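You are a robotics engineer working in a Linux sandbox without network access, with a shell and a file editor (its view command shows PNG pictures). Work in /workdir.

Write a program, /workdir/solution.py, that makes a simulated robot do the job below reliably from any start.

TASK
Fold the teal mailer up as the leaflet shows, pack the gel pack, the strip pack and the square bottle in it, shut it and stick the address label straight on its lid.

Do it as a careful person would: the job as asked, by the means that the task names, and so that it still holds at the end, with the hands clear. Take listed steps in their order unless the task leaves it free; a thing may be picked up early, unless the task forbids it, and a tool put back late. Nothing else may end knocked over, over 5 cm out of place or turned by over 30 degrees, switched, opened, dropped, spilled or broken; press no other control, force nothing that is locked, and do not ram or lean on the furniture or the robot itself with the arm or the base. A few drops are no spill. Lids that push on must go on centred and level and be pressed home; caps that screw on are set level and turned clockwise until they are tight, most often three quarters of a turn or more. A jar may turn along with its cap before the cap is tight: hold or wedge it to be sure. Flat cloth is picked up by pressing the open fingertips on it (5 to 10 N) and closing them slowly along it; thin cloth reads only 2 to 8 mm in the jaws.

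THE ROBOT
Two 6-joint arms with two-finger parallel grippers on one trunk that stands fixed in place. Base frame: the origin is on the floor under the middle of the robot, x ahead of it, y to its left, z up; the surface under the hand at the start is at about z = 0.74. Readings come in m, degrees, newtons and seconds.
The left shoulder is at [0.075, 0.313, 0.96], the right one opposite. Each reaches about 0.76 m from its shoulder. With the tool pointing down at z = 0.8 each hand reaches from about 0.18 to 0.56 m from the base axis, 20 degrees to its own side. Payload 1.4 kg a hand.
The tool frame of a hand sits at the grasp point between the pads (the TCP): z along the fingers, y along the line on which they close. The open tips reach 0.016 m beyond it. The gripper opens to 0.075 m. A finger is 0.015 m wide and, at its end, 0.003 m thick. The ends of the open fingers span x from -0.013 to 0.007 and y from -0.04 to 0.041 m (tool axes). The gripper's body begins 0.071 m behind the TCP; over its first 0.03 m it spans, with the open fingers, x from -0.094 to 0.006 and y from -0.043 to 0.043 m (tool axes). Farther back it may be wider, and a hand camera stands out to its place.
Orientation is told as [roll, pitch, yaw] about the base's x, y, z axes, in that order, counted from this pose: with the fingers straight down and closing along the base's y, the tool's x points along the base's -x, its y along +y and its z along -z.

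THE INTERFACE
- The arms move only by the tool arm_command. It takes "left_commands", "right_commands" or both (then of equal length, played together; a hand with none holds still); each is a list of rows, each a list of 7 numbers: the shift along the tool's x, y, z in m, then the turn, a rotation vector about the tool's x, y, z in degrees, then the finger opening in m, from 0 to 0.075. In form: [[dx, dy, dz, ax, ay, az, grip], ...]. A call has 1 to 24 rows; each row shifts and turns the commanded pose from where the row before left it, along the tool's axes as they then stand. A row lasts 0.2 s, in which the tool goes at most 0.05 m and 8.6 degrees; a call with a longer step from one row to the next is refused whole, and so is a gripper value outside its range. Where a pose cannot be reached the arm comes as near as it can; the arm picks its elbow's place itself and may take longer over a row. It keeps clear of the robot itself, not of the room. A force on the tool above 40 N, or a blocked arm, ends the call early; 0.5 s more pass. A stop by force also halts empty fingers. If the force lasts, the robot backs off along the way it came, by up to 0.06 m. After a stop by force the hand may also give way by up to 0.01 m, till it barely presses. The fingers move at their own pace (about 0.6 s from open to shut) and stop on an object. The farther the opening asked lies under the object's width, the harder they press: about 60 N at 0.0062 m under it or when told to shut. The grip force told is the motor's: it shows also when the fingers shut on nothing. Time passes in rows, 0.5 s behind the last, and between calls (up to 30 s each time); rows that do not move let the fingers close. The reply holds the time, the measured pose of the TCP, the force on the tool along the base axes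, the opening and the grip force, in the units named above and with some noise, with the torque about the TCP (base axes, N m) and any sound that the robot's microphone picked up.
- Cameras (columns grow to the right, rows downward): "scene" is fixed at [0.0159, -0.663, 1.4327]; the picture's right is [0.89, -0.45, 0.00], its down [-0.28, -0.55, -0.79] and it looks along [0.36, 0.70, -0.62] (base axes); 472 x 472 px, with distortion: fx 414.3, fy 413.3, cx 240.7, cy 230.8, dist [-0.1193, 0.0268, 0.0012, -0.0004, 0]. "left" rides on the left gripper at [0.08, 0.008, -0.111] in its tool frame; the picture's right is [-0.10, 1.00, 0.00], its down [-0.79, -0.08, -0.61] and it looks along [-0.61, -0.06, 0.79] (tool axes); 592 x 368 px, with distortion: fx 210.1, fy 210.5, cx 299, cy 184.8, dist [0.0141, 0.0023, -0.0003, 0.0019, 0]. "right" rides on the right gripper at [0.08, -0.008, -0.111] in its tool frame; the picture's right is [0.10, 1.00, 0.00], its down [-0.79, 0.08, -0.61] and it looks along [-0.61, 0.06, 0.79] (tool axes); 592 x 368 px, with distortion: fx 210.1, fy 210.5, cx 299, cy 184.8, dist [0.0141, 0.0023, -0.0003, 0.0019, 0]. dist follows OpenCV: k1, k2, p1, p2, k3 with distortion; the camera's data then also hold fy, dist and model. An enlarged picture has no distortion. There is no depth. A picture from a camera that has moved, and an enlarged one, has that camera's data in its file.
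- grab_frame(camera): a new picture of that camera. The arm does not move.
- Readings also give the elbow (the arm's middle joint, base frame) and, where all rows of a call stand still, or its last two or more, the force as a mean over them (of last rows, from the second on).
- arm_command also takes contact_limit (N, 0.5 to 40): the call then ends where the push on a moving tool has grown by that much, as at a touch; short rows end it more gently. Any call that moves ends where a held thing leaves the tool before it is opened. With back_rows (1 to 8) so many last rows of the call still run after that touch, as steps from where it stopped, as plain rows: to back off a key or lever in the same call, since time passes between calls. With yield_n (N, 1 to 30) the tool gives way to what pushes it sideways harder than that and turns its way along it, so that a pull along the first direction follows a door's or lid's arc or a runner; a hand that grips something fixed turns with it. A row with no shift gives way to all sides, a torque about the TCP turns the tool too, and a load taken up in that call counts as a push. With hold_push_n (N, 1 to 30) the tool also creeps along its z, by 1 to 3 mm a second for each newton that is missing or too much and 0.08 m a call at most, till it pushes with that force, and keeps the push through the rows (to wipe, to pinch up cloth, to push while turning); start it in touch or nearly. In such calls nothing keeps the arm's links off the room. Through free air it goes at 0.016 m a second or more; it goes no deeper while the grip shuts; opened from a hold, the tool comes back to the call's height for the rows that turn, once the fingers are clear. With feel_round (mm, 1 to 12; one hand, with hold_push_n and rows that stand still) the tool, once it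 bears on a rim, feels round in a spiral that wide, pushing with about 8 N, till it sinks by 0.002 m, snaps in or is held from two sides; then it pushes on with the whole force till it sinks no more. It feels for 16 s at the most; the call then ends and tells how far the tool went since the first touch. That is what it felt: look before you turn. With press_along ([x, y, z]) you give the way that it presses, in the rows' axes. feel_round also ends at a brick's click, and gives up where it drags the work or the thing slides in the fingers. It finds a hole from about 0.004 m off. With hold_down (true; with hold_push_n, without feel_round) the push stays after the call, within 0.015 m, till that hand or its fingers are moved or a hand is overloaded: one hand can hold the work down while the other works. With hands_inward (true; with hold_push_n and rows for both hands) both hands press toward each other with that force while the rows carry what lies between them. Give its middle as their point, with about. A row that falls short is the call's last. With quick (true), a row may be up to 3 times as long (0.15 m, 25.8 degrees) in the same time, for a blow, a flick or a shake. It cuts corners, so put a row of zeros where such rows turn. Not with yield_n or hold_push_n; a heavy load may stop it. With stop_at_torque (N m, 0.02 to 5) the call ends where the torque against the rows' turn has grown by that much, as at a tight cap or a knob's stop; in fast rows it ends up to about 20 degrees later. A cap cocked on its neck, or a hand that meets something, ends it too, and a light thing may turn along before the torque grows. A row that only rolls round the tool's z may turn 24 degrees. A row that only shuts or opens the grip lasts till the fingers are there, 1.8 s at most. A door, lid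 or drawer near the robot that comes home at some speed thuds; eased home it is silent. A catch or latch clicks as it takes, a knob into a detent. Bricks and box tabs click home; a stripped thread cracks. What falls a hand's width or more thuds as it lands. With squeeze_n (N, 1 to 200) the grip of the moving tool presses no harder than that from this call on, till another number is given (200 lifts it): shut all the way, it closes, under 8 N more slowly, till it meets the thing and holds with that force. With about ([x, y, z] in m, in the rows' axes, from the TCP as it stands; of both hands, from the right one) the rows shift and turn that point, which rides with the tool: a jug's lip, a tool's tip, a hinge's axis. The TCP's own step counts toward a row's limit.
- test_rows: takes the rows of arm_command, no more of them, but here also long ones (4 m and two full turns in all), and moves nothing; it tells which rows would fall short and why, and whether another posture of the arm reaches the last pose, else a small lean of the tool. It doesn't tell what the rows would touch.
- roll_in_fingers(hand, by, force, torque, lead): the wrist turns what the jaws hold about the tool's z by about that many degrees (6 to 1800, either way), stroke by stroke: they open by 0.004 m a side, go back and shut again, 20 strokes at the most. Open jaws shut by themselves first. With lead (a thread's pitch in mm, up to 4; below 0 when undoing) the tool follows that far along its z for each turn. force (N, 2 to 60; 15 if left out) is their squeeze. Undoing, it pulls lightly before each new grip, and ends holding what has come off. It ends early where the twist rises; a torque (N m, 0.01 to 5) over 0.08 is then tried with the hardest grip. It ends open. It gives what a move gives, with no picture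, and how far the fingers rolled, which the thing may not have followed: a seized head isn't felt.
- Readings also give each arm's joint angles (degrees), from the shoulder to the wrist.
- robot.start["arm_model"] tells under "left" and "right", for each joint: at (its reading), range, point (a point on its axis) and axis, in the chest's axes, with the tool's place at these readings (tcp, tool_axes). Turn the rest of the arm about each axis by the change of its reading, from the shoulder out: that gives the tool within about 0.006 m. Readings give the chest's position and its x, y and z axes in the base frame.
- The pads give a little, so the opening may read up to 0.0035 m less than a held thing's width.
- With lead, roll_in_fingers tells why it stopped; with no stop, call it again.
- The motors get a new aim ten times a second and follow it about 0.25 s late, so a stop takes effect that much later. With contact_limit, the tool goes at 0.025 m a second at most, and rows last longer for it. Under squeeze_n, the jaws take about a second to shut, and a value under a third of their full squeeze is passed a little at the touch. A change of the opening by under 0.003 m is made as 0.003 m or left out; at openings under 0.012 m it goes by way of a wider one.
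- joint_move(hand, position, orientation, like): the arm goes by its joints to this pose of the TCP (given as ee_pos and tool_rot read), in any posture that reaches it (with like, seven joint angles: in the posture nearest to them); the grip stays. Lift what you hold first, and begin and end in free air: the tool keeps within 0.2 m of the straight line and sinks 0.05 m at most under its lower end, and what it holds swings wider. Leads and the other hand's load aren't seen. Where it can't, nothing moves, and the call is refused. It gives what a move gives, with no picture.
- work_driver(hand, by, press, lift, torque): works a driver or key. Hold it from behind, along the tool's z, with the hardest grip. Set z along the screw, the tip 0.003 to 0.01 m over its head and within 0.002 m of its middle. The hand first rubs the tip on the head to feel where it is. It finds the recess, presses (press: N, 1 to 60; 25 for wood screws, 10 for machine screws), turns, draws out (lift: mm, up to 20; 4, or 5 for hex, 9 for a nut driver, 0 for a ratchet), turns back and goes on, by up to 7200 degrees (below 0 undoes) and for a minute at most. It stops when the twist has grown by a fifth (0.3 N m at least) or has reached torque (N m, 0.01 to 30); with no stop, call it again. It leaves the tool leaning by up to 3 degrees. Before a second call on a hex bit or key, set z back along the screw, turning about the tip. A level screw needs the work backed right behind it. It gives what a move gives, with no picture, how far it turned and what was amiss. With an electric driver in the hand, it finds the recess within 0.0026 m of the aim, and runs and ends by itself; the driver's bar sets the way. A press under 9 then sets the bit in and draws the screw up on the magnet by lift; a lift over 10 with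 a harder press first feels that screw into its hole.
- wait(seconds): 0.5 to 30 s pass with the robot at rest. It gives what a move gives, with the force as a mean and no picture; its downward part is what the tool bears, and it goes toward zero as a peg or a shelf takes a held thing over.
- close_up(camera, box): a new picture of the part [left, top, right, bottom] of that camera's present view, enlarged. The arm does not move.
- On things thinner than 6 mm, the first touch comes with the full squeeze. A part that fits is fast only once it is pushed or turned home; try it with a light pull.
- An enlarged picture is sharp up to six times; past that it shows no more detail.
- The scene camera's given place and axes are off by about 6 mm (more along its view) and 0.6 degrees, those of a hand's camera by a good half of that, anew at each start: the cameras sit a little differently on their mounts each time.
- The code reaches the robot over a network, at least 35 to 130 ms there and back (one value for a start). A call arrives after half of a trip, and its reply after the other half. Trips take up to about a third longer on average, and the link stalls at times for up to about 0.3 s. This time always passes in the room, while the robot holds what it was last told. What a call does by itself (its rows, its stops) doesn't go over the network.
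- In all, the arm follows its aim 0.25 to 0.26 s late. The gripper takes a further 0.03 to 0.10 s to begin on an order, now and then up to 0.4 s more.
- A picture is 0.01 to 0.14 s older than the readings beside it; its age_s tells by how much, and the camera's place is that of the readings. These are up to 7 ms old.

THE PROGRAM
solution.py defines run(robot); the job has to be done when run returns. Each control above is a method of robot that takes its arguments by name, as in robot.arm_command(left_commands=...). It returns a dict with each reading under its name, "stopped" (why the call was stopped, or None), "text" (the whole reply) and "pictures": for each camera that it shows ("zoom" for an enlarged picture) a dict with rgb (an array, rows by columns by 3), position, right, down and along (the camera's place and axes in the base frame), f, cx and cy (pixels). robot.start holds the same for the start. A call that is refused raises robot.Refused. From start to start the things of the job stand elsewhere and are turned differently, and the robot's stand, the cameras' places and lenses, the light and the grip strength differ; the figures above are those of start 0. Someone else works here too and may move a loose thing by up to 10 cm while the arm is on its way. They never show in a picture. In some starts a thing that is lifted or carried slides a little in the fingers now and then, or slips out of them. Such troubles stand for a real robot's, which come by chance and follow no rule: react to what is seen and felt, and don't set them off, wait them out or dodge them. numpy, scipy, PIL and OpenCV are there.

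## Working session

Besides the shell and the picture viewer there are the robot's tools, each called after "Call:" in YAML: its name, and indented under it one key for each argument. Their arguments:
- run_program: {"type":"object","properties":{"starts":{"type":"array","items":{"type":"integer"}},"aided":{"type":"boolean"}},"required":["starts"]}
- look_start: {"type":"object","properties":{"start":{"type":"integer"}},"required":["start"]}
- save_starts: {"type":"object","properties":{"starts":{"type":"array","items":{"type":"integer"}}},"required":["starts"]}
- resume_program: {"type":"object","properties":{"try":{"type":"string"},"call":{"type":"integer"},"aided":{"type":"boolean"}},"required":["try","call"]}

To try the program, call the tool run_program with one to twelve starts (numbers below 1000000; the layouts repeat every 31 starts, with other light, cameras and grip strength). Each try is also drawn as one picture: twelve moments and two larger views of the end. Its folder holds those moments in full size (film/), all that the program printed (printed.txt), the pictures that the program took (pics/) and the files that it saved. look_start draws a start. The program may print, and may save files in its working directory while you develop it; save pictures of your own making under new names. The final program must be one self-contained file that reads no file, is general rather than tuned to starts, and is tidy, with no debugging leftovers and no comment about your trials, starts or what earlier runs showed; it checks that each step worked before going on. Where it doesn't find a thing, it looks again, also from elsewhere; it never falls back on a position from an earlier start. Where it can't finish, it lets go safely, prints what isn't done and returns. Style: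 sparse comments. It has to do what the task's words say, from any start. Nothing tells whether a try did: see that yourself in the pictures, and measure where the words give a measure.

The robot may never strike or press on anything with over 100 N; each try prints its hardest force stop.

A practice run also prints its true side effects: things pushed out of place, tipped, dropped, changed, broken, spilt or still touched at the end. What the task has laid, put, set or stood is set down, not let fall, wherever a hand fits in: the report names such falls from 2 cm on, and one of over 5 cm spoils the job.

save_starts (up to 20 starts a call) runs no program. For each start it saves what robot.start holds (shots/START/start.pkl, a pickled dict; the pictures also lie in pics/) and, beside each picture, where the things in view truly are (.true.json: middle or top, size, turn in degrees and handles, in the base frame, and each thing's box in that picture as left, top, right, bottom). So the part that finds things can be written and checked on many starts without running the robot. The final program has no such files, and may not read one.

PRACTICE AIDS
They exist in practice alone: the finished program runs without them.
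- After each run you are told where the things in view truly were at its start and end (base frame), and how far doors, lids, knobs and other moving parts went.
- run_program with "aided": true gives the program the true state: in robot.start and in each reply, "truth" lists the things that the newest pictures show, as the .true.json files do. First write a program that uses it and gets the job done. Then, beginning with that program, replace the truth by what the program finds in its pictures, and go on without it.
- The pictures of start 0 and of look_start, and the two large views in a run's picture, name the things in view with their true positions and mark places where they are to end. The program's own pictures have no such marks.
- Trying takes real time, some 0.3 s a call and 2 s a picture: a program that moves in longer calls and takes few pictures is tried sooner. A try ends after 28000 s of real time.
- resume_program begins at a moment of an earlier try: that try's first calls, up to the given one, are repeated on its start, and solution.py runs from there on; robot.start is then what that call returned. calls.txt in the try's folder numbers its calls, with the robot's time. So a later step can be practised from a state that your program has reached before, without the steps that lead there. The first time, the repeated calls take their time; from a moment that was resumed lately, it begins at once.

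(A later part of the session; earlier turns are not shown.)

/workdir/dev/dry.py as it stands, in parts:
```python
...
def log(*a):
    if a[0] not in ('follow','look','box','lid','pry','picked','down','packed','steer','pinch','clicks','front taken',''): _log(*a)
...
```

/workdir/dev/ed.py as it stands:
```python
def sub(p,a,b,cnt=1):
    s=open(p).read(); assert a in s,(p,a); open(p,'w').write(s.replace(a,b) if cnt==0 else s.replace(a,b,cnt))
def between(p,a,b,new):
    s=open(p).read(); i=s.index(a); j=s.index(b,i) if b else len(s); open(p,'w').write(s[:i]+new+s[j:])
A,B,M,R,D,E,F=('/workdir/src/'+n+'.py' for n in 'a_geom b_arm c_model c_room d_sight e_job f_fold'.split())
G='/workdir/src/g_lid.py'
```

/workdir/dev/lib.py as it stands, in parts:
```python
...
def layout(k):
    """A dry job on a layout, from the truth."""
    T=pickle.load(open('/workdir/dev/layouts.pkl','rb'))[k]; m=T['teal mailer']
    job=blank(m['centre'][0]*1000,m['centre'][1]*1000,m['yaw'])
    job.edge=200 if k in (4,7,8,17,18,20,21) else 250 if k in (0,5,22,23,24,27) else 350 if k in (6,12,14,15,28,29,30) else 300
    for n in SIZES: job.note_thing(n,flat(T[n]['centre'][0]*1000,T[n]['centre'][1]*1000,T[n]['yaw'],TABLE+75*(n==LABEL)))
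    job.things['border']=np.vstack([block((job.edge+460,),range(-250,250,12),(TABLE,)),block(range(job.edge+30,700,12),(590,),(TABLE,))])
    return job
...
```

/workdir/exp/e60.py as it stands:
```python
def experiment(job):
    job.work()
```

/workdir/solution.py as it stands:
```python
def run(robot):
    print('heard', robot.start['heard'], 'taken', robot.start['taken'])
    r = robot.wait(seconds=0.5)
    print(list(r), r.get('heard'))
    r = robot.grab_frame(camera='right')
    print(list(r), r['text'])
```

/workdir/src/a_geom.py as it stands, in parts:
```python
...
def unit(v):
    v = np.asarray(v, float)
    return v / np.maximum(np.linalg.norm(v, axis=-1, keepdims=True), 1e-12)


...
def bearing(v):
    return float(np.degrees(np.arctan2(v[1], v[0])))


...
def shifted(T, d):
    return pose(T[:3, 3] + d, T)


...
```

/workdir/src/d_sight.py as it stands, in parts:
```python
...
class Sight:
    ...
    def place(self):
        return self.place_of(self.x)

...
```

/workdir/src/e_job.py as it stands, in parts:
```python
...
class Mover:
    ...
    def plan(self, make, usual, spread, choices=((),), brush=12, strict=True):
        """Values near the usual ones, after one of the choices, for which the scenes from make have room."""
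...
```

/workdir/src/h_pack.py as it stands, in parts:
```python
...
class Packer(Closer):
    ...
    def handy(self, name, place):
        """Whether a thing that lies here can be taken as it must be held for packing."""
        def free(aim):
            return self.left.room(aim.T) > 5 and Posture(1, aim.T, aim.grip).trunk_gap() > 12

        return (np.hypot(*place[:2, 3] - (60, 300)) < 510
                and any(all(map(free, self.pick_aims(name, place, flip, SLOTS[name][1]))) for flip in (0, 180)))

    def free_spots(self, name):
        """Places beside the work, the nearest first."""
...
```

```bash
cd /workdir; tail -22 /tmp/dry_29.txt | cut -c1-200; cat src/h_pack.py
```

```text
plan moving [ 0.  0. 10.] [ 18.  60. 197.  50.  43.  50.] 0.0 
plan moving [ 0.  0. 10.] [ 27.  49. 245.  50.  21.  50.] 0.0 
robot time 37 cpu 1.1
Traceback (most recent call last):
  File "/workdir/dev/dry.py", line 62, in <module>
    try: experiment(job)
         ~~~~~~~~~~^^^^^
  File "<string>", line 2, in experiment
  File "<string>", line 2565, in work
  File "<string>", line 2126, in make_room
  File "<string>", line 2109, in set_aside
  File "<string>", line 1073, in plan
  File "<string>", line 1073, in <lambda>
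  File "<string>", line 1070, in cost
  File "<string>", line 2106, in moving
IndexError: list index out of range


# ---------------------------------------------------------------- the things to pack

# Where each lies in the mailer, how the hand leans as it sets it down, and how far before that place it comes down.
SLOTS = {GEL: (flat(-21, -5, 0, 3), -4, 0), STRIPS: (flat(-24, -5, 0, 20), -4, 0), BOTTLE: (flat(50, 12, 90, 3), 43, 10)}
CLEAR_FROM = 335


def grasp(name, place, flip, lean):
    """The fingertips across a thing that lies at this place."""
    height = SIZES[name][2]
    tip = max(6, height - 13)
    return place @ hand((cos(flip) * (height - tip) / 2 * np.tan(np.radians(lean)), 0, tip), flip, lean)


class Packer(Closer):
    carried = None

    def pick_aims(self, name, place, *stance):
        T, wide = grasp(name, place, *stance), min(75, SIZES[name][1] + 30)
        return [Aim(in_reach(self.left, backed(T, 75)), wide), Aim(T, wide, touch=(name,)),
                Aim(shifted(T, Z * 38), SIZES[name][1], touch=(name,))]

    def holds(self, name):
        return -3.5 < self.left.width - SIZES[name][1] < 3

    def glance(self, arm):
        shot = self.sight.shoot(arm.name)
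        self.finder.sort_pixels(shot)
        return shot

    def seek(self, arm, name):
        self.park(arm)
        shots = self.overview([arm])
        for shot in shots:
            self.finder.sort_pixels(shot)
        keep_shots(self, 'lost', shots)
        if not self.find(name, shots):
            raise Failure(f'the {name} is not to be seen')

    def spot(self, name):
        """Looks again from where the left hand is; tells whether the thing still lies where it was."""
        arm, old = self.left, self.places[name]
        if not self.find(name, [self.glance(arm)], old):
            self.seek(arm, name)
            return False
        change = inv(old) @ self.places[name]
        if abs(bearing(change[:, 0])) > 90:
            self.note_thing(name, self.places[name] @ flat(0, 0, 180, 0))
        return np.linalg.norm(change[:2, 3]) < 20 and abs(wrap(bearing(change[:, 0]), 180)) < 15

    def pick(self, name, flip, lean):
        arm = self.left
        views = [backed(grasp(name, self.places[name], flip, less), 75) for less in np.linspace(min(lean, 5), lean, 8)]
        view = next((T for T in views if arm.room(T) > 6), in_reach(arm, views[-1]))
        self.travel(arm, Aim(view, min(75, SIZES[name][1] + 30)), rest=1)
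        if not self.spot(name):
            return False
        above, there, lifted = self.pick_aims(name, self.places[name], flip, lean)
        if min(arm.room(there.T), arm.room(lifted.T)) < 3:
            return False
        self.go(arm, above, Aim(backed(there.T, 35), there.grip))
        self.go(arm, there, speed=90, rest=1)
        self.go(arm, Aim(there.T, 0), rest=8, squeeze_n=10)
        if arm.width > SIZES[name][1] + 1:
            self.go(arm, Aim(there.T, 0), rest=5)
        log('picked', name, arm.width, state(self, arm))
        self.in_hand = inv(arm.at) @ self.places[name]
        if self.holds(name):
            self.go(arm, Aim(lifted.T, 0), speed=80)
        if not self.holds(name):
            self.go(arm, Aim(arm.goal, there.grip), above, squeeze_n=200)
            return False
        del self.things[name]
        self.carried = name, flip, lean
        return True

    def lower(self, name, T, *way):
        """Lowers the held thing till it rests; tells whether it has got down to its place."""
        arm = self.left
        self.go(arm, *(way or [shifted(T, Z * 10)]), speed=70, rest=1)
        if not self.holds(name):
            return False
        self.go(arm, Aim(T, 0, -Z * 1.5), speed=25, rest=1)
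        log('down', name, state(self, arm))
        return arm.at[2, 3] < T[2, 3] + 9

    def release(self, name, place, T, play):
        arm = self.left
        self.go(arm, Aim(T, SIZES[name][1] + play), rest=3, squeeze_n=200)
        self.carried = None
        self.go(arm, backed(T, 30), in_reach(arm, backed(T, 85)), speed=90)
        self.note_thing(name, place)

    def put_back(self, name, *stance):
        """Returns the thing to where it was taken; False if it has left the fingers."""
        arm, (above, there, lifted) = self.left, self.pick_aims(name, self.places[name], *stance)
        if not self.holds(name):
            self.carried = None
            self.go(arm, Aim(arm.goal, above.grip), squeeze_n=200)
            return False
        self.travel(arm, Aim(lifted.T, 0))
        rests = self.lower(name, there.T)
        self.release(name, self.places[name], there.T, 25)
        return rests

    def handy(self, name, place):
        """Whether a thing that lies here can be taken as it must be held for packing."""
        def free(aim):
            return self.left.room(aim.T) > 5 and Posture(1, aim.T, aim.grip).trunk_gap() > 12

        return (np.hypot(*place[:2, 3] - (60, 300)) < 510
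                and any(all(map(free, self.pick_aims(name, place, flip, SLOTS[name][1]))) for flip in (0, 180)))

    def free_spots(self, name):
        """Places beside the work, the nearest first."""
        others = cKDTree(np.vstack([points for other, points in self.things.items() if other != name])[:, :2])
        spots, start = [], self.places[name]
        for x, y, yaw in block(np.arange(max(self.edge + 45, 290), 540, 15), np.arange(380, 560, 15), range(0, 360, 30)):
            spot = flat(x, y, yaw)
            corners = apply(spot, corners_of(name))
            if corners[:, 1].min() > CLEAR_FROM + 15 and corners[:, 0].min() > self.edge + 15 and np.hypot(x - 60, y - 300) < 490:
                gap = others.query(solid(spot, SIZES[name], 25)[:, :2])[0].min()
                cost = np.linalg.norm((spot - start)[:2, 3]) / 5 + abs(wrap(yaw - bearing(start[:, 0]))) / 4
                spots += [(cost + 10 * max(0, 45 - gap) - min(y, 505) / 4, x, y, yaw)] * int(gap > 14)
        spots = (flat(*spot[1:]) for spot in sorted(spots))
        return list(itertools.islice((spot for spot in spots if self.handy(name, spot)), 31))

    def pull_near(self, name):
        """Hooks the shut fingertips behind a thing that lies too far out to be grasped, and draws it nearer."""
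        arm = self.left

        def pulling(side, yaw, lean, beyond):
            place = self.places[name]
            out = unit((place[:3, 3] - (60, 300, 0)) * (1, 1, 0))
            across = place[:3, 1] * np.sign(place[:3, 1] @ out)
            T = hand(place[:3, 3] + across * (SIZES[name][1] / 2 + beyond) + Z * 7, bearing(out) + side * yaw, lean, bearing(out))
            drawn = shifted(T, -unit(across + out) * (beyond + 60))
            over = shifted(T, Z * (SIZES[name][2] + 8) - out * 10)
            return [{arm: aim} for aim in (Aim(in_reach(arm, backed(over, 50)), 0), Aim(over, 0), Aim(T, 0),
                                           Aim(drawn, 0, touch=(name,)), Aim(shifted(drawn, Z * 55 + out * 5), 0, touch=(name,)))]

        stance = self.plan(pulling, (40, 42, 32), (50, 20, 22), SIGNS[1])
        self.travel(arm, pulling(*stance)[0][arm], rest=1)
        if self.spot(name):
            self.go(arm, *[scene[arm] for scene in pulling(*stance)[1:]], speed=70, rest=1)
            self.go(arm, in_reach(arm, backed(arm.goal, 50)), rest=1)
            self.note_thing(name, shifted(self.places[name], unit((vec(60, 300, TABLE) - self.places[name][:3, 3])) * 55))
            self.spot(name)

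    def set_aside(self, name, clear_from=CLEAR_FROM):
        """Moves a thing that lies in the way of the folding, or too far out for packing, to a place beside the work."""
        arm = self.left
        for _ in range(9):
            if self.things[name][:, 1].min() > clear_from and self.handy(name, self.places[name]):
                return
            spots, start = self.free_spots(name), self.places[name]
            farther = shifted(start, 15 * unit(start[:3, 3] - (60, 300, TABLE)))

            def moving(k, flip, lean):
                return [{arm: aim} for place in (farther, start, spots[k]) for aim in self.pick_aims(name, place, flip, lean)]

            try:
                k, *stance = self.plan(moving, (10,), (32,), [(k, flip) for k in (0, 3, 10, 30) for flip in (0, 180)], 4)
            except NoRoom:
                self.pull_near(name)
                continue
            if self.pick(name, *stance):
                _, there, lifted = self.pick_aims(name, spots[k], *stance)
                self.go(arm, *joint_line(arm, arm.goal, lifted.T), speed=120)
                if self.lower(name, there.T):
                    self.release(name, spots[k], there.T, 25)
                    continue
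                self.go(arm, lifted.T)
                if not self.put_back(name, *stance):
                    self.spot(name)
        raise Failure(f'the {name} cannot be moved aside')

    def make_room(self):
        for name in sorted(SLOTS, key=lambda name: np.hypot(*self.places[name][:2, 3] - (60, 400))):
            self.set_aside(name)
        self.park(self.left)

    def slot_aims(self, name, lean, slid=0, **changes):
        place, (slot, _, ahead) = changes.get('place', self.sight.place), SLOTS[name]
        T, width = grasp(name, place @ slot @ pose(-X * slid), 0, lean), SIZES[name][1]
        over, changes = shifted(T, Z * 70 - place[:3, 1] * ahead), {**changes, 'back': 89, 'lid': 0}
        return [Aim(over, width, folds=changes), Aim(T, width, folds=changes, touch=[*SLOTS, *NAMES])]

    def way_in(self, name, lean):
        """Round the left wing and in over the wall, with less lean, which keeps the camera off the trunk."""
        T, y = self.slot_aims(name, 0.7 * lean)[0].T, SLOTS[name][0][1, 3] - 22
        return [pose(apply(self.sight.place, (*point, T[2, 3] - TABLE + abs(lean) / 3)), T)
                for point in ((-265, 50), (-190, y), (-35, y))]

    def slid_in_hand(self, name, flip):
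        """How far the held thing lies off its place between the fingers, along its length."""
        expected = self.left.at @ self.in_hand
        shot = self.glance(self.left)
        keep_shots(self, 'over', [shot])
        seen = self.finder.refine(name, [shot], expected, (0, 4), 'not card or blue' if name == STRIPS else 'not card')
        log('in hand', (inv(expected) @ seen)[:3, 3], rotvec(inv(expected) @ seen))
        return (inv(expected) @ seen)[0, 3] * cos(flip)

    def lies_inside(self, name):
        """Whether a thing that has left the fingers shows inside the mailer."""
        inside = (abs(apply(inv(self.sight.place), GRID)[..., :2]) < (70, 35)).all(2)
        score, place = self.finder.search(name, [self.glance(self.left)], inside, {})
        if score > 0.45:
            self.note_thing(name, place)
        return score > 0.45

    def pack(self, name):
        arm, (slot, usual, _) = self.left, SLOTS[name]

        def packing(flip, lean):
            between = Aim(hand((380, 300, 900), 0), 0)
            aims = self.pick_aims(name, self.places[name], flip, lean) + [between] + self.slot_aims(name, lean)
            return [{arm: aim} for aim in aims]

        for _ in range(5):
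            self.set_aside(name, -np.inf)
            flip, lean = self.plan(packing, (usual,), (6,), ((0,), (180,)))
            if not self.pick(name, flip, lean):
                continue
            self.look(self.right, moved=6)
            over, way = self.slot_aims(name, lean)[0].T, self.way_in(name, lean)
            self.go(arm, *joint_line(arm, arm.goal, in_reach(arm, shifted(arm.goal, Z * 35))), speed=120)
            self.travel(arm, Aim(way[0], 0), *way[1:], over, speed=120, rest=1)
            self.look(self.right, moved=8)
            slid = self.slid_in_hand(name, flip) if self.holds(name) else np.inf
            done = abs(slid) < 20
            if done:
                over, T = (aim.T for aim in self.slot_aims(name, lean, slid - np.clip(slid, -2, 2)))
                done = self.lower(name, T, over, shifted(over, -Z * 62), shifted(T, Z * 4))
                if not done:
                    self.go(arm, over)
            if done:
                self.release(name, self.sight.place @ slot, T, 6.5)
                keep_shots(self, 'inside', [self.glance(arm)])
                log('packed', in_box())
            done = done or not self.holds(name) and self.lies_inside(name)
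            self.go(arm, *[shifted(T, Z * 15) for T in way[::-1]])
            if done:
                return
            if not self.put_back(name, flip, lean):
                self.spot(name)
        raise Failure(f'the {name} cannot be packed')

    def fill(self):
        def filling(*there):
            away = Aim(self.rest_pose(self.right), 0)
            scenes = [{self.left: self.slot_aims(name, lean, place=flat(*there))[1], self.right: away}
                      for name, (_, lean, _) in SLOTS.items()]
            return scenes + [{self.right: self.holding(flat(*there))}]

        self.set_tray(flat(*self.plan(filling, (max(self.edge + 50, 385), 10, -50), (30, 60, 15))))
        save(self, 'tray')
        for name in SLOTS:
            self.pack(name)
        self.park(self.left)
        for name in SLOTS:
            del self.things[name]
```

```bash
cd /workdir; cat > /tmp/t.py <<'P'
exec(open('/workdir/dev/lib.py').read())
job=layout(29)
print(job.edge)
for n in SLOTS:
    p=job.places[n]; print(n,p[:2,3].round(),round(bearing(p[:,0])),SIZES[n],job.things[n][:,1].min().round(),job.handy(n,p),len(job.free_spots(n)))
print(job.sight.place[:2,3],bearing(job.sight.place[:,0]))
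P
python3 dev/build.py exp/e60.py >/dev/null; python3 /tmp/t.py; grep -n "def layout" -A22 dev/lib.py; cat dev/build.py
```

```text
350
gel pack [536. 409.] 38 [90. 48. 17.] 362.0 False 31
strip pack [643. 301.] -40 [85. 36. 17.] 260.0 False 31
square bottle [437. 296.] 99 [85. 30. 30.] 252.0 True 31
[464.  -9.] -81.0
16:def layout(k):
17-    """A dry job on a layout, from the truth."""
18-    T=pickle.load(open('/workdir/dev/layouts.pkl','rb'))[k]; m=T['teal mailer']
19-    job=blank(m['centre'][0]*1000,m['centre'][1]*1000,m['yaw'])
20-    job.edge=200 if k in (4,7,8,17,18,20,21) else 250 if k in (0,5,22,23,24,27) else 350 if k in (6,12,14,15,28,29,30) else 300
21-    for n in SIZES: job.note_thing(n,flat(T[n]['centre'][0]*1000,T[n]['centre'][1]*1000,T[n]['yaw'],TABLE+75*(n==LABEL)))
22-    job.things['border']=np.vstack([block((job.edge+460,),range(-250,250,12),(TABLE,)),block(range(job.edge+30,700,12),(590,),(TABLE,))])
23-    return job
24-def load_shots(path):
25-    d=pickle.load(open(path,'rb')); job=blank(); job.sight.mount=d['mount']; job.sight.keep(d['x'],d['P']); out=[]
26-    for s in d['shots']:
27-        shot=Shot(s['camera'],{**s['picture'],'rgb':cv2.imdecode(s['picture']['rgb'],1)},job.body); shot.hands=s['hands']; shot.T=s['T']; out.append(shot)
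28-    return job,out,d['truth']
29-def paint(shot,*masks):
30-    im=np.ascontiguousarray(shot.rgb[...,::-1]).astype('u1')
31-    for m,c in zip(masks,((0,0,255),(0,255,0),(255,0,0),(0,255,255))):
32-        cv2.drawContours(im,cv2.findContours(np.asarray(m).astype('u1'),cv2.RETR_LIST,cv2.CHAIN_APPROX_NONE)[0],-1,c,1)
33-    return im
34-def sheet(ims,cols,scale=1,out='/workdir/pics/m.png'):
35-    ims=[cv2.resize(i,None,fx=scale,fy=scale,interpolation=cv2.INTER_AREA if scale<1 else cv2.INTER_CUBIC) for i in ims]
36-    h,w=max(i.shape[0] for i in ims),max(i.shape[1] for i in ims)
37-    ims=[np.pad(i,((0,h-i.shape[0]),(0,w-i.shape[1]),(0,0))) for i in ims]
38-    while len(ims)%cols: ims.append(ims[0]*0)
import sys,glob,base64,pickle
src=''.join(open(f).read() for f in sorted(glob.glob('src/*.py')))
blob=None
if len(sys.argv)>2:
    blob=[]
    for p in sys.argv[2:]:
        raw=open(p,'rb').read();blob.append(base64.b64encode(raw));print(p,'resume at call',pickle.loads(raw)['n'])
open('solution.py','w').write(src+open('dev/devtools.py').read()+f'\nBLOB={blob!r}\n'+open(sys.argv[1]).read())
compile(open('solution.py').read(),'s','exec')
```

```bash
cd /workdir; python3 - <<'P'
exec(open('dev/ed.py').read())
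H='/workdir/src/h_pack.py'
sub(H,"""            farther = shifted(start, 15 * unit(start[:3, 3] - (60, 300, TABLE)))
""","""            farther = shifted(start, 15 * unit(start[:3, 3] - (60, 300, TABLE)))
            log('spots', name, len(spots))
            if not spots:
                break
""")
sub(H,"""                k, *stance = self.plan(moving, (10,), (32,), [(k, flip) for k in (0, 3, 10, 30) for flip in (0, 180)], 4)
""","""                choices = itertools.product({min(k, len(spots) - 1) for k in (0, 3, 10, 30)}, (0, 180))
                k, *stance = self.plan(moving, (10,), (32,), sorted(choices), 4)
""")
P
python3 dev/build.py exp/e60.py; python3 dev/dry.py exp/e60.py 29 2>&1 | cut -c1-200 | (head -12; echo; tail -3); grep -h spots /tmp/dry_*.txt | head -3
```

```text
spots square bottle 31
plan moving [ 0.  0. 10.] [ 18.  60. 197.  50.  43.  50.] 0.0 
spots gel pack 31
plan moving [ 0.  0. 10.] [ 27.  49. 245.  50.  21.  50.] 0.0 
spots strip pack 14
plan moving [ 3.  0. 32.] [  9.  41. 135.  25.   7.  50.] 0.0 
plan cranking [  1. -38.  -9. 448. -16. -40.] [ 8. 15. 71. 50. 50. 50.] 0.0 
plan prying [ 1.  1.  1. 47.  4. 26.] [  6.  32. 130.  50.  50.  50.] 0.0 
plan prying [ 1.  1.  1. 46.  6. 26.] [  6.  31. 136.  50.  50.  50.] 0.0 
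plan prying [ 1.  1.  1. 47.  7. 25.] [  6.  30. 143.  50.  50.  50.] 0.0 
plan bringing [  1.   1.   1.  44.   6. 449.  58. -36.] [  8.  26. 103.  50.  50.  50.] 0.72 
plan bringing [  1.   1.   1.  42.   0. 448. -16. -40.] [ 34.  53. 143.  50.  50.  50.] 0.0 

done [0. 0. 0.] 0.0 95 
The mailer is folded, packed, shut and labelled.
robot time 846 cpu 48.9
```

Call:
run_program:
  starts: [62,63,67,68,71,72,74,76,89,91,77,87]
  aided: true

```text
start 62: the program ran to its end; ended at 1004 s after 657 calls; force stops 0; side effects: none; picture: runs/097_start62/film.png
truly, at the start (base frame, m): teal mailer middle [0.364, 0.006, 0.741], turned -101.0 degrees; gel pack middle [0.546, 0.207, 0.748], turned 161.0 degrees; teal mailer inside top [0.367, 0.005, 0.743], turned -101.0 degrees; strip pack middle [0.404, 0.346, 0.748], turned -76.0 degrees; square bottle middle [0.312, 0.286, 0.755], turned 113.0 degrees; address label middle [0.407, -0.37, 0.815], turned -76.0 degrees; teal mailer left inner wall middle [0.4, 0.194, 0.741], turned to 0.0 degrees (shut 90.0, open 0.0); teal mailer left wall top middle [0.394, 0.163, 0.741], turned to 0.0 degrees (shut 90.0, open 0.0); teal mailer left outer wall middle [0.388, 0.131, 0.741], turned to -0.0 degrees (shut 90.0, open 0.0); teal mailer left front ear middle [0.306, 0.138, 0.741], turned to -0.0 degrees (shut 90.0, open 0.0); label feeder middle [0.443, -0.361, 0.777], turned -76.0 degrees; teal mailer left back ear middle [0.466, 0.107, 0.741], turned to 0.0 degrees (shut 90.0, open 0.0); teal mailer front wall middle [0.282, 0.022, 0.741], turned to 0.0 degrees (shut 90.0, open 0.0); teal mailer left lid wing middle [0.546, 0.081, 0.741], turned to 0.0 degrees (shut 90.0, open 0.0); teal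 mailer back wall middle [0.445, -0.01, 0.741], turned to -0.0 degrees (shut 90.0, open 0.0); teal mailer right inner wall middle [0.327, -0.182, 0.741], turned to 0.0 degrees (shut 90.0, open 0.0)
truly, at the end (base frame, m): teal mailer middle [0.405, -0.006, 0.741], turned -78.0 degrees; address label middle [0.409, -0.027, 0.799], turned -79.0 degrees; label feeder middle [0.443, -0.361, 0.777], turned -76.0 degrees; teal mailer left wall top middle [0.386, 0.087, 0.8], turned to 80.3 degrees (shut 90.0, open 0.0); teal mailer right wall top middle [0.425, -0.1, 0.8], turned to 89.7 degrees (shut 90.0, open 0.0); teal mailer right front ear middle [0.395, -0.106, 0.769], turned to 89.5 degrees (shut 90.0, open 0.0); teal mailer left front ear middle [0.356, 0.081, 0.769], turned to 89.5 degrees (shut 90.0, open 0.0); teal mailer left outer wall middle [0.386, 0.09, 0.771], turned to 89.6 degrees (shut 90.0, open 0.0); teal mailer left inner wall middle [0.387, 0.083, 0.772], turned to 98.9 degrees (shut 90.0, open 0.0); teal mailer left lid wing middle [0.39, 0.074, 0.777], turned to 103.2 degrees (shut 90.0, open 0.0); teal mailer right outer wall middle [0.425, -0.103, 0.771], turned to 89.5 degrees (shut 90.0, open 0.0); teal mailer right inner wall middle [0.424, -0.096, 0.771], turned to 89.6 degrees (shut 90.0, open 0.0); teal mailer front wall middle [0.352, -0.017, 0.77], turned to 89.4 degrees (shut 90.0, open 0.0); teal mailer tuck flap middle [0.355, -0.017, 0.769], turned to 88.1 degrees (shut 90.0, open 0.0); teal mailer lid middle [0.406, -0.006, 0.797], turned to 91.5 degrees (shut 90.0, open 0.0); teal mailer back wall middle [0.458, 0.004, 0.771], turned to 91.1 degrees (shut 90.0, open 0.0)
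truly, parts that move: teal mailer left inner wall turns from 90 (shut) to 0 (open) degrees: 0 at the start, 0 to 106.9 on the way, 98.9 at the end; teal mailer left wall top turns from 90 (shut) to 0 (open) degrees: 0 at the start, 0 to 98.2 on the way, 80.3 at the end; teal mailer left outer wall turns from 90 (shut) to 0 (open) degrees: -0 at the start, -0 to 90.5 on the way, 89.6 at the end; teal mailer left front ear turns from 90 (shut) to 0 (open) degrees: -0 at the start, -52.2 to 162.7 on the way, 89.5 at the end; teal mailer left back ear turns from 90 (shut) to 0 (open) degrees: 0 at the start, -0.1 to 146.2 on the way, 89.5 at the end; teal mailer front wall turns from 90 (shut) to 0 (open) degrees: 0 at the start, 0 to 154.5 on the way, 89.4 at the end; teal mailer left lid wing turns from 90 (shut) to 0 (open) degrees: 0 at the start, -0.7 to 172 on the way, 103.2 at the end; teal mailer back wall turns from 90 (shut) to 0 (open) degrees: -0 at the start, -1.1 to 133.2 on the way, 91.1 at the end
The mailer is folded, packed, shut and labelled.

start 63: the program ran to its end; ended at 586 s after 327 calls; force stops 0; side effects: none; picture: runs/097_start63/film.png
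truly, at the start (base frame, m): teal mailer middle [0.447, 0.064, 0.741], turned -68.0 degrees; gel pack middle [0.645, 0.327, 0.748], turned 159.0 degrees; teal mailer inside top [0.45, 0.065, 0.743], turned -68.0 degrees; strip pack middle [0.534, 0.384, 0.748], turned 103.0 degrees; square bottle middle [0.447, 0.461, 0.755], turned -31.0 degrees; address label middle [0.402, -0.277, 0.815], turned -102.0 degrees; teal mailer front wall middle [0.37, 0.033, 0.741], turned to 0.0 degrees (shut 90.0, open 0.0); teal mailer right front ear middle [0.415, -0.077, 0.741], turned to -0.0 degrees (shut 90.0, open 0.0); teal mailer left front ear middle [0.327, 0.143, 0.741], turned to -0.0 degrees (shut 90.0, open 0.0); teal mailer right outer wall middle [0.494, -0.055, 0.741], turned to -0.0 degrees (shut 90.0, open 0.0); teal mailer right wall top middle [0.506, -0.085, 0.741], turned to 0.0 degrees (shut 90.0, open 0.0); teal mailer left outer wall middle [0.399, 0.182, 0.741], turned to -0.0 degrees (shut 90.0, open 0.0); teal mailer right inner wall middle [0.518, -0.114, 0.741], turned to 0.0 degrees (shut 90.0, open 0.0); label feeder middle [0.438, -0.285, 0.777], turned -102.0 degrees; teal mailer left wall top middle [0.387, 0.212, 0.741], turned to 0.0 degrees (shut 90.0, open 0.0); teal mailer back wall middle [0.524, 0.095, 0.741], turned to -0.0 degrees (shut 90.0, open 0.0)
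truly, at the end (base frame, m): teal mailer middle [0.384, 0.129, 0.742], turned -67.0 degrees; gel pack middle [0.493, 0.533, 0.748], turned 149.0 degrees; teal mailer inside top [0.388, 0.131, 0.743], turned -67.0 degrees; strip pack middle [0.534, 0.384, 0.748], turned 103.0 degrees; square bottle middle [0.447, 0.461, 0.755], turned -31.0 degrees; address label middle [0.401, -0.28, 0.815], turned -100.0 degrees; teal mailer left lid wing middle [0.413, 0.259, 0.85], turned to 0.9 degrees (shut 90.0, open 0.0); teal mailer left front ear middle [0.278, 0.211, 0.768], turned to -23.5 degrees (shut 90.0, open 0.0); teal mailer left back ear middle [0.394, 0.262, 0.768], turned to -0.3 degrees (shut 90.0, open 0.0); teal mailer tuck flap middle [0.469, 0.165, 0.926], turned to 0.0 degrees (shut 90.0, open 0.0); teal mailer left inner wall middle [0.311, 0.306, 0.742], turned to -0.0 degrees (shut 90.0, open 0.0); teal mailer left wall top middle [0.323, 0.277, 0.742], turned to 0.0 degrees (shut 90.0, open 0.0); teal mailer left outer wall middle [0.335, 0.247, 0.742], turned to -0.0 degrees (shut 90.0, open 0.0); label feeder middle [0.437, -0.287, 0.777], turned -100.0 degrees; teal mailer lid middle [0.455, 0.159, 0.85], turned to 1.2 degrees (shut 90.0, open 0.0); teal mailer front wall middle [0.331, 0.107, 0.77], turned to 82.2 degrees (shut 90.0, open 0.0)
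truly, parts that move: teal mailer front wall turns from 90 (shut) to 0 (open) degrees: 0 at the start, 0 to 154.2 on the way, 82.2 at the end; teal mailer right front ear turns from 90 (shut) to 0 (open) degrees: -0 at the start, -51.1 to 141.7 on the way, 58.4 at the end; teal mailer left front ear turns from 90 (shut) to 0 (open) degrees: -0 at the start, -51.1 to -0 on the way, -23.5 at the end; teal mailer right outer wall turns from 90 (shut) to 0 (open) degrees: -0 at the start, -0.2 to 2.6 on the way, 0 at the end; teal mailer right wall top turns from 90 (shut) to 0 (open) degrees: 0 at the start, 0 to 1.7 on the way, 1.1 at the end; teal mailer left outer wall turns from 90 (shut) to 0 (open) degrees: -0 at the start, -0 to 2.3 on the way, -0 at the end; teal mailer right inner wall turns from 90 (shut) to 0 (open) degrees: 0 at the start, 0 to 1.6 on the way, 1.2 at the end; teal mailer left wall top turns from 90 (shut) to 0 (open) degrees: 0 at the start, 0 to 0 on the way, 0 at the end
Stopped: a side wall does not click home. Not done: fold the side walls, pack, fold the lid in, see that it is shut, stick the label straight.

start 67: the program ran to its end; ended at 1055 s after 637 calls; force stops 1, the hardest at 40 N; side effects: none; picture: runs/097_start67/film.png
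truly, at the start (base frame, m): teal mailer middle [0.388, -0.03, 0.741], turned -84.0 degrees; gel pack middle [0.594, 0.108, 0.751], turned 61.0 degrees; teal mailer inside top [0.392, -0.03, 0.743], turned -84.0 degrees; strip pack middle [0.484, 0.29, 0.748], turned 140.0 degrees; square bottle middle [0.401, 0.182, 0.758], turned -91.0 degrees; address label middle [0.555, -0.413, 0.815], turned -98.0 degrees; teal mailer left front ear middle [0.294, 0.079, 0.741], turned to -0.0 degrees (shut 90.0, open 0.0); teal mailer left wall top middle [0.371, 0.129, 0.741], turned to -0.0 degrees (shut 90.0, open 0.0); teal mailer left outer wall middle [0.374, 0.097, 0.741], turned to -0.0 degrees (shut 90.0, open 0.0); teal mailer left inner wall middle [0.367, 0.16, 0.741], turned to -0.0 degrees (shut 90.0, open 0.0); teal mailer right front ear middle [0.319, -0.157, 0.742], turned to -0.0 degrees (shut 90.0, open 0.0); teal mailer right outer wall middle [0.402, -0.157, 0.742], turned to -0.0 degrees (shut 90.0, open 0.0); teal mailer left back ear middle [0.456, 0.097, 0.742], turned to 0.0 degrees (shut 90.0, open 0.0); teal mailer front wall middle [0.306, -0.039, 0.741], turned to 0.0 degrees (shut 90.0, open 0.0); teal mailer right wall top middle [0.405, -0.189, 0.742], turned to -0.0 degrees (shut 90.0, open 0.0); teal mailer right inner wall middle [0.408, -0.221, 0.742], turned to -0.0 degrees (shut 90.0, open 0.0)
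truly, at the end (base frame, m): teal mailer middle [0.404, -0.006, 0.741], turned -85.0 degrees; address label middle [0.406, -0.029, 0.799], turned -86.0 degrees; teal mailer right wall top middle [0.412, -0.1, 0.8], turned to 90.1 degrees (shut 90.0, open 0.0); teal mailer right front ear middle [0.382, -0.103, 0.769], turned to 89.5 degrees (shut 90.0, open 0.0); teal mailer left wall top middle [0.396, 0.089, 0.8], turned to 86.1 degrees (shut 90.0, open 0.0); teal mailer right outer wall middle [0.412, -0.104, 0.771], turned to 89.5 degrees (shut 90.0, open 0.0); teal mailer right inner wall middle [0.412, -0.097, 0.771], turned to 89.2 degrees (shut 90.0, open 0.0); teal mailer left front ear middle [0.365, 0.087, 0.769], turned to 89.5 degrees (shut 90.0, open 0.0); teal mailer left outer wall middle [0.395, 0.093, 0.771], turned to 89.5 degrees (shut 90.0, open 0.0); teal mailer left inner wall middle [0.396, 0.086, 0.771], turned to 93.1 degrees (shut 90.0, open 0.0); teal mailer left lid wing middle [0.397, 0.076, 0.777], turned to 103.2 degrees (shut 90.0, open 0.0); teal mailer front wall middle [0.35, -0.01, 0.77], turned to 89.3 degrees (shut 90.0, open 0.0); teal mailer tuck flap middle [0.353, -0.01, 0.769], turned to 88.1 degrees (shut 90.0, open 0.0); teal mailer lid middle [0.404, -0.005, 0.797], turned to 91.4 degrees (shut 90.0, open 0.0); label feeder middle [0.584, -0.415, 0.777], turned -101.0 degrees; teal mailer back wall middle [0.457, -0.001, 0.771], turned to 91.1 degrees (shut 90.0, open 0.0)
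truly, parts that move: teal mailer left front ear turns from 90 (shut) to 0 (open) degrees: -0 at the start, -51.2 to 155.1 on the way, 89.5 at the end; teal mailer left wall top turns from 90 (shut) to 0 (open) degrees: -0 at the start, -0 to 98.9 on the way, 86.1 at the end; teal mailer left outer wall turns from 90 (shut) to 0 (open) degrees: -0 at the start, -0 to 90.5 on the way, 89.5 at the end; teal mailer left inner wall turns from 90 (shut) to 0 (open) degrees: -0 at the start, -0 to 107 on the way, 93.1 at the end; teal mailer right front ear turns from 90 (shut) to 0 (open) degrees: -0 at the start, -51.2 to 141.1 on the way, 89.5 at the end; teal mailer right outer wall turns from 90 (shut) to 0 (open) degrees: -0 at the start, -0 to 90.5 on the way, 89.5 at the end; teal mailer left back ear turns from 90 (shut) to 0 (open) degrees: 0 at the start, -0.6 to 145.5 on the way, 89.5 at the end; teal mailer front wall turns from 90 (shut) to 0 (open) degrees: 0 at the start, 0 to 154.2 on the way, 89.3 at the end
The mailer is folded, packed, shut and labelled.

start 68: the program ran to its end; ended at 613 s after 352 calls; force stops 0; side effects: none; picture: runs/097_start68/film.png
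truly, at the start (base frame, m): teal mailer middle [0.43, -0.058, 0.741], turned -93.0 degrees; gel pack middle [0.517, 0.254, 0.748], turned 119.0 degrees; teal mailer inside top [0.434, -0.059, 0.743], turned -93.0 degrees; strip pack middle [0.413, 0.264, 0.748], turned 61.0 degrees; square bottle middle [0.606, 0.359, 0.755], turned 9.0 degrees; address label middle [0.504, -0.37, 0.815], turned -95.0 degrees; teal mailer right inner wall middle [0.421, -0.25, 0.741], turned to 0.0 degrees (shut 90.0, open 0.0); label feeder middle [0.54, -0.374, 0.777], turned -95.0 degrees; teal mailer right wall top middle [0.422, -0.218, 0.741], turned to 0.0 degrees (shut 90.0, open 0.0); teal mailer right front ear middle [0.343, -0.173, 0.741], turned to -0.0 degrees (shut 90.0, open 0.0); teal mailer right outer wall middle [0.424, -0.186, 0.741], turned to -0.0 degrees (shut 90.0, open 0.0); manifold lid middle [0.443, 0.724, 0.765], turned -90.0 degrees; teal mailer right back ear middle [0.506, -0.181, 0.741], turned to 0.0 degrees (shut 90.0, open 0.0)
truly, at the end (base frame, m): teal mailer middle [0.434, 0.042, 0.741], turned -80.0 degrees; gel pack middle [0.523, 0.446, 0.748], turned 120.0 degrees; teal mailer inside top [0.438, 0.042, 0.743], turned -80.0 degrees; strip pack middle [0.419, 0.496, 0.748], turned 60.0 degrees; square bottle middle [0.428, 0.373, 0.755], turned -1.0 degrees; address label middle [0.504, -0.37, 0.815], turned -95.0 degrees; teal mailer left front ear middle [0.348, 0.145, 0.768], turned to -27.2 degrees (shut 90.0, open 0.0); teal mailer left inner wall middle [0.402, 0.231, 0.743], turned to -0.0 degrees (shut 90.0, open 0.0); teal mailer left wall top middle [0.407, 0.199, 0.742], turned to 0.0 degrees (shut 90.0, open 0.0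); teal mailer left lid wing middle [0.497, 0.162, 0.849], turned to -0.1 degrees (shut 90.0, open 0.0); teal mailer left outer wall middle [0.413, 0.167, 0.742], turned to 0.7 degrees (shut 90.0, open 0.0); teal mailer left back ear middle [0.475, 0.169, 0.768], turned to 0.0 degrees (shut 90.0, open 0.0); teal mailer right inner wall middle [0.467, -0.147, 0.742], turned to 0.0 degrees (shut 90.0, open 0.0); teal mailer right front ear middle [0.416, -0.07, 0.771], turned to 58.5 degrees (shut 90.0, open 0.0); label feeder middle [0.54, -0.374, 0.777], turned -95.0 degrees; teal mailer right wall top middle [0.461, -0.116, 0.742], turned to 0.0 degrees (shut 90.0, open 0.0)
truly, parts that move: teal mailer right inner wall turns from 90 (shut) to 0 (open) degrees: 0 at the start, 0 to 0.1 on the way, 0 at the end; teal mailer right wall top turns from 90 (shut) to 0 (open) degrees: 0 at the start, -0.1 to 0.2 on the way, 0 at the end; teal mailer right front ear turns from 90 (shut) to 0 (open) degrees: -0 at the start, -50.4 to 138 on the way, 58.5 at the end; teal mailer right outer wall turns from 90 (shut) to 0 (open) degrees: -0 at the start, -1.8 to 2.7 on the way, 0.1 at the end; teal mailer right back ear turns from 90 (shut) to 0 (open) degrees: 0 at the start, 0 to 147.8 on the way, 84 at the end; teal mailer left inner wall turns from 90 (shut) to 0 (open) degrees: 0 at the start, 0 to 0 on the way, -0 at the end; teal mailer left wall top turns from 90 (shut) to 0 (open) degrees: 0 at the start, -0.1 to 0 on the way, 0 at the end; teal mailer left front ear turns from 90 (shut) to 0 (open) degrees: -0 at the start, -50.4 to -0 on the way, -27.2 at the end
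Stopped: a side wall does not click home. Not done: fold the side walls, pack, fold the lid in, see that it is shut, stick the label straight.

start 71: the program ran to its end; ended at 986 s after 620 calls; force stops 0; side effects: none; picture: runs/097_start71/film.png
truly, at the start (base frame, m): teal mailer middle [0.445, 0.014, 0.741], turned -60.0 degrees; gel pack middle [0.564, 0.258, 0.75], turned 93.0 degrees; teal mailer inside top [0.449, 0.016, 0.743], turned -60.0 degrees; strip pack middle [0.435, 0.327, 0.748], turned -3.0 degrees; square bottle middle [0.344, 0.281, 0.755], turned 99.0 degrees; address label middle [0.645, -0.225, 0.815], turned -93.0 degrees; teal mailer left inner wall middle [0.348, 0.179, 0.741], turned to -0.0 degrees (shut 90.0, open 0.0); teal mailer left wall top middle [0.364, 0.152, 0.741], turned to -0.0 degrees (shut 90.0, open 0.0); teal mailer left outer wall middle [0.381, 0.124, 0.741], turned to -0.0 degrees (shut 90.0, open 0.0); teal mailer left back ear middle [0.456, 0.158, 0.742], turned to 0.0 degrees (shut 90.0, open 0.0); teal mailer left front ear middle [0.315, 0.075, 0.741], turned to -0.0 degrees (shut 90.0, open 0.0); teal mailer left lid wing middle [0.533, 0.191, 0.741], turned to -0.0 degrees (shut 90.0, open 0.0); teal mailer back wall middle [0.517, 0.056, 0.741], turned to -0.0 degrees (shut 90.0, open 0.0); teal mailer front wall middle [0.374, -0.028, 0.741], turned to 0.0 degrees (shut 90.0, open 0.0); teal mailer lid middle [0.587, 0.097, 0.741], turned to -0.0 degrees (shut 90.0, open 0.0); teal mailer tuck flap middle [0.654, 0.137, 0.741], turned to 0.0 degrees (shut 90.0, open 0.0)
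truly, at the end (base frame, m): teal mailer middle [0.393, -0.007, 0.741], turned -82.0 degrees; address label middle [0.395, -0.029, 0.799], turned -83.0 degrees; teal mailer right wall top middle [0.406, -0.101, 0.8], turned to 89.0 degrees (shut 90.0, open 0.0); teal mailer right front ear middle [0.376, -0.105, 0.769], turned to 89.5 degrees (shut 90.0, open 0.0); teal mailer right outer wall middle [0.406, -0.104, 0.771], turned to 89.5 degrees (shut 90.0, open 0.0); teal mailer left wall top middle [0.38, 0.088, 0.8], turned to 84.5 degrees (shut 90.0, open 0.0); teal mailer right inner wall middle [0.405, -0.097, 0.771], turned to 90.2 degrees (shut 90.0, open 0.0); teal mailer left front ear middle [0.35, 0.083, 0.769], turned to 89.5 degrees (shut 90.0, open 0.0); teal mailer left outer wall middle [0.379, 0.091, 0.771], turned to 89.5 degrees (shut 90.0, open 0.0); teal mailer left inner wall middle [0.38, 0.084, 0.772], turned to 94.8 degrees (shut 90.0, open 0.0); teal mailer left lid wing middle [0.382, 0.075, 0.777], turned to 103.2 degrees (shut 90.0, open 0.0); teal mailer front wall middle [0.339, -0.014, 0.77], turned to 89.3 degrees (shut 90.0, open 0.0); teal mailer tuck flap middle [0.342, -0.014, 0.769], turned to 88.1 degrees (shut 90.0, open 0.0); teal mailer lid middle [0.393, -0.006, 0.797], turned to 91.4 degrees (shut 90.0, open 0.0); teal mailer back wall middle [0.446, 0.001, 0.771], turned to 91.1 degrees (shut 90.0, open 0.0); label feeder middle [0.682, -0.227, 0.777], turned -93.0 degrees
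truly, parts that move: teal mailer left inner wall turns from 90 (shut) to 0 (open) degrees: -0 at the start, -0 to 107.4 on the way, 94.8 at the end; teal mailer left wall top turns from 90 (shut) to 0 (open) degrees: -0 at the start, -0 to 98.6 on the way, 84.5 at the end; teal mailer left outer wall turns from 90 (shut) to 0 (open) degrees: -0 at the start, -0 to 90.4 on the way, 89.5 at the end; teal mailer left back ear turns from 90 (shut) to 0 (open) degrees: 0 at the start, -0.2 to 145.9 on the way, 89.5 at the end; teal mailer left front ear turns from 90 (shut) to 0 (open) degrees: -0 at the start, -53.2 to 131.9 on the way, 89.5 at the end; teal mailer left lid wing turns from 90 (shut) to 0 (open) degrees: -0 at the start, -1.5 to 172 on the way, 103.2 at the end; teal mailer back wall turns from 90 (shut) to 0 (open) degrees: -0 at the start, -1 to 133.6 on the way, 91.1 at the end; teal mailer front wall turns from 90 (shut) to 0 (open) degrees: 0 at the start, 0 to 154.8 on the way, 89.3 at the end
The mailer is folded, packed, shut and labelled.

start 72: the program ran to its end; ended at 982 s after 616 calls; force stops 0; side effects: none; picture: runs/097_start72/film.png
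truly, at the start (base frame, m): teal mailer middle [0.458, -0.055, 0.742], turned -116.0 degrees; gel pack middle [0.365, 0.314, 0.748], turned 165.0 degrees; teal mailer inside top [0.461, -0.057, 0.743], turned -116.0 degrees; strip pack middle [0.617, 0.219, 0.748], turned 171.0 degrees; square bottle middle [0.438, 0.219, 0.755], turned -21.0 degrees; address label middle [0.502, -0.387, 0.815], turned -74.0 degrees; teal mailer right front ear middle [0.332, -0.125, 0.742], turned to -0.0 degrees (shut 90.0, open 0.0); teal mailer left front ear middle [0.437, 0.087, 0.742], turned to -0.0 degrees (shut 90.0, open 0.0); teal mailer front wall middle [0.383, -0.019, 0.742], turned to -0.0 degrees (shut 90.0, open 0.0); teal mailer right outer wall middle [0.401, -0.169, 0.742], turned to -0.0 degrees (shut 90.0, open 0.0); teal mailer right wall top middle [0.387, -0.198, 0.742], turned to -0.0 degrees (shut 90.0, open 0.0); teal mailer right inner wall middle [0.373, -0.227, 0.742], turned to -0.0 degrees (shut 90.0, open 0.0); teal mailer left outer wall middle [0.514, 0.059, 0.742], turned to -0.0 degrees (shut 90.0, open 0.0); teal mailer left wall top middle [0.528, 0.088, 0.742], turned to -0.0 degrees (shut 90.0, open 0.0); teal mailer left inner wall middle [0.542, 0.117, 0.742], turned to -0.0 degrees (shut 90.0, open 0.0); teal mailer right back ear middle [0.478, -0.198, 0.742], turned to -0.0 degrees (shut 90.0, open 0.0)
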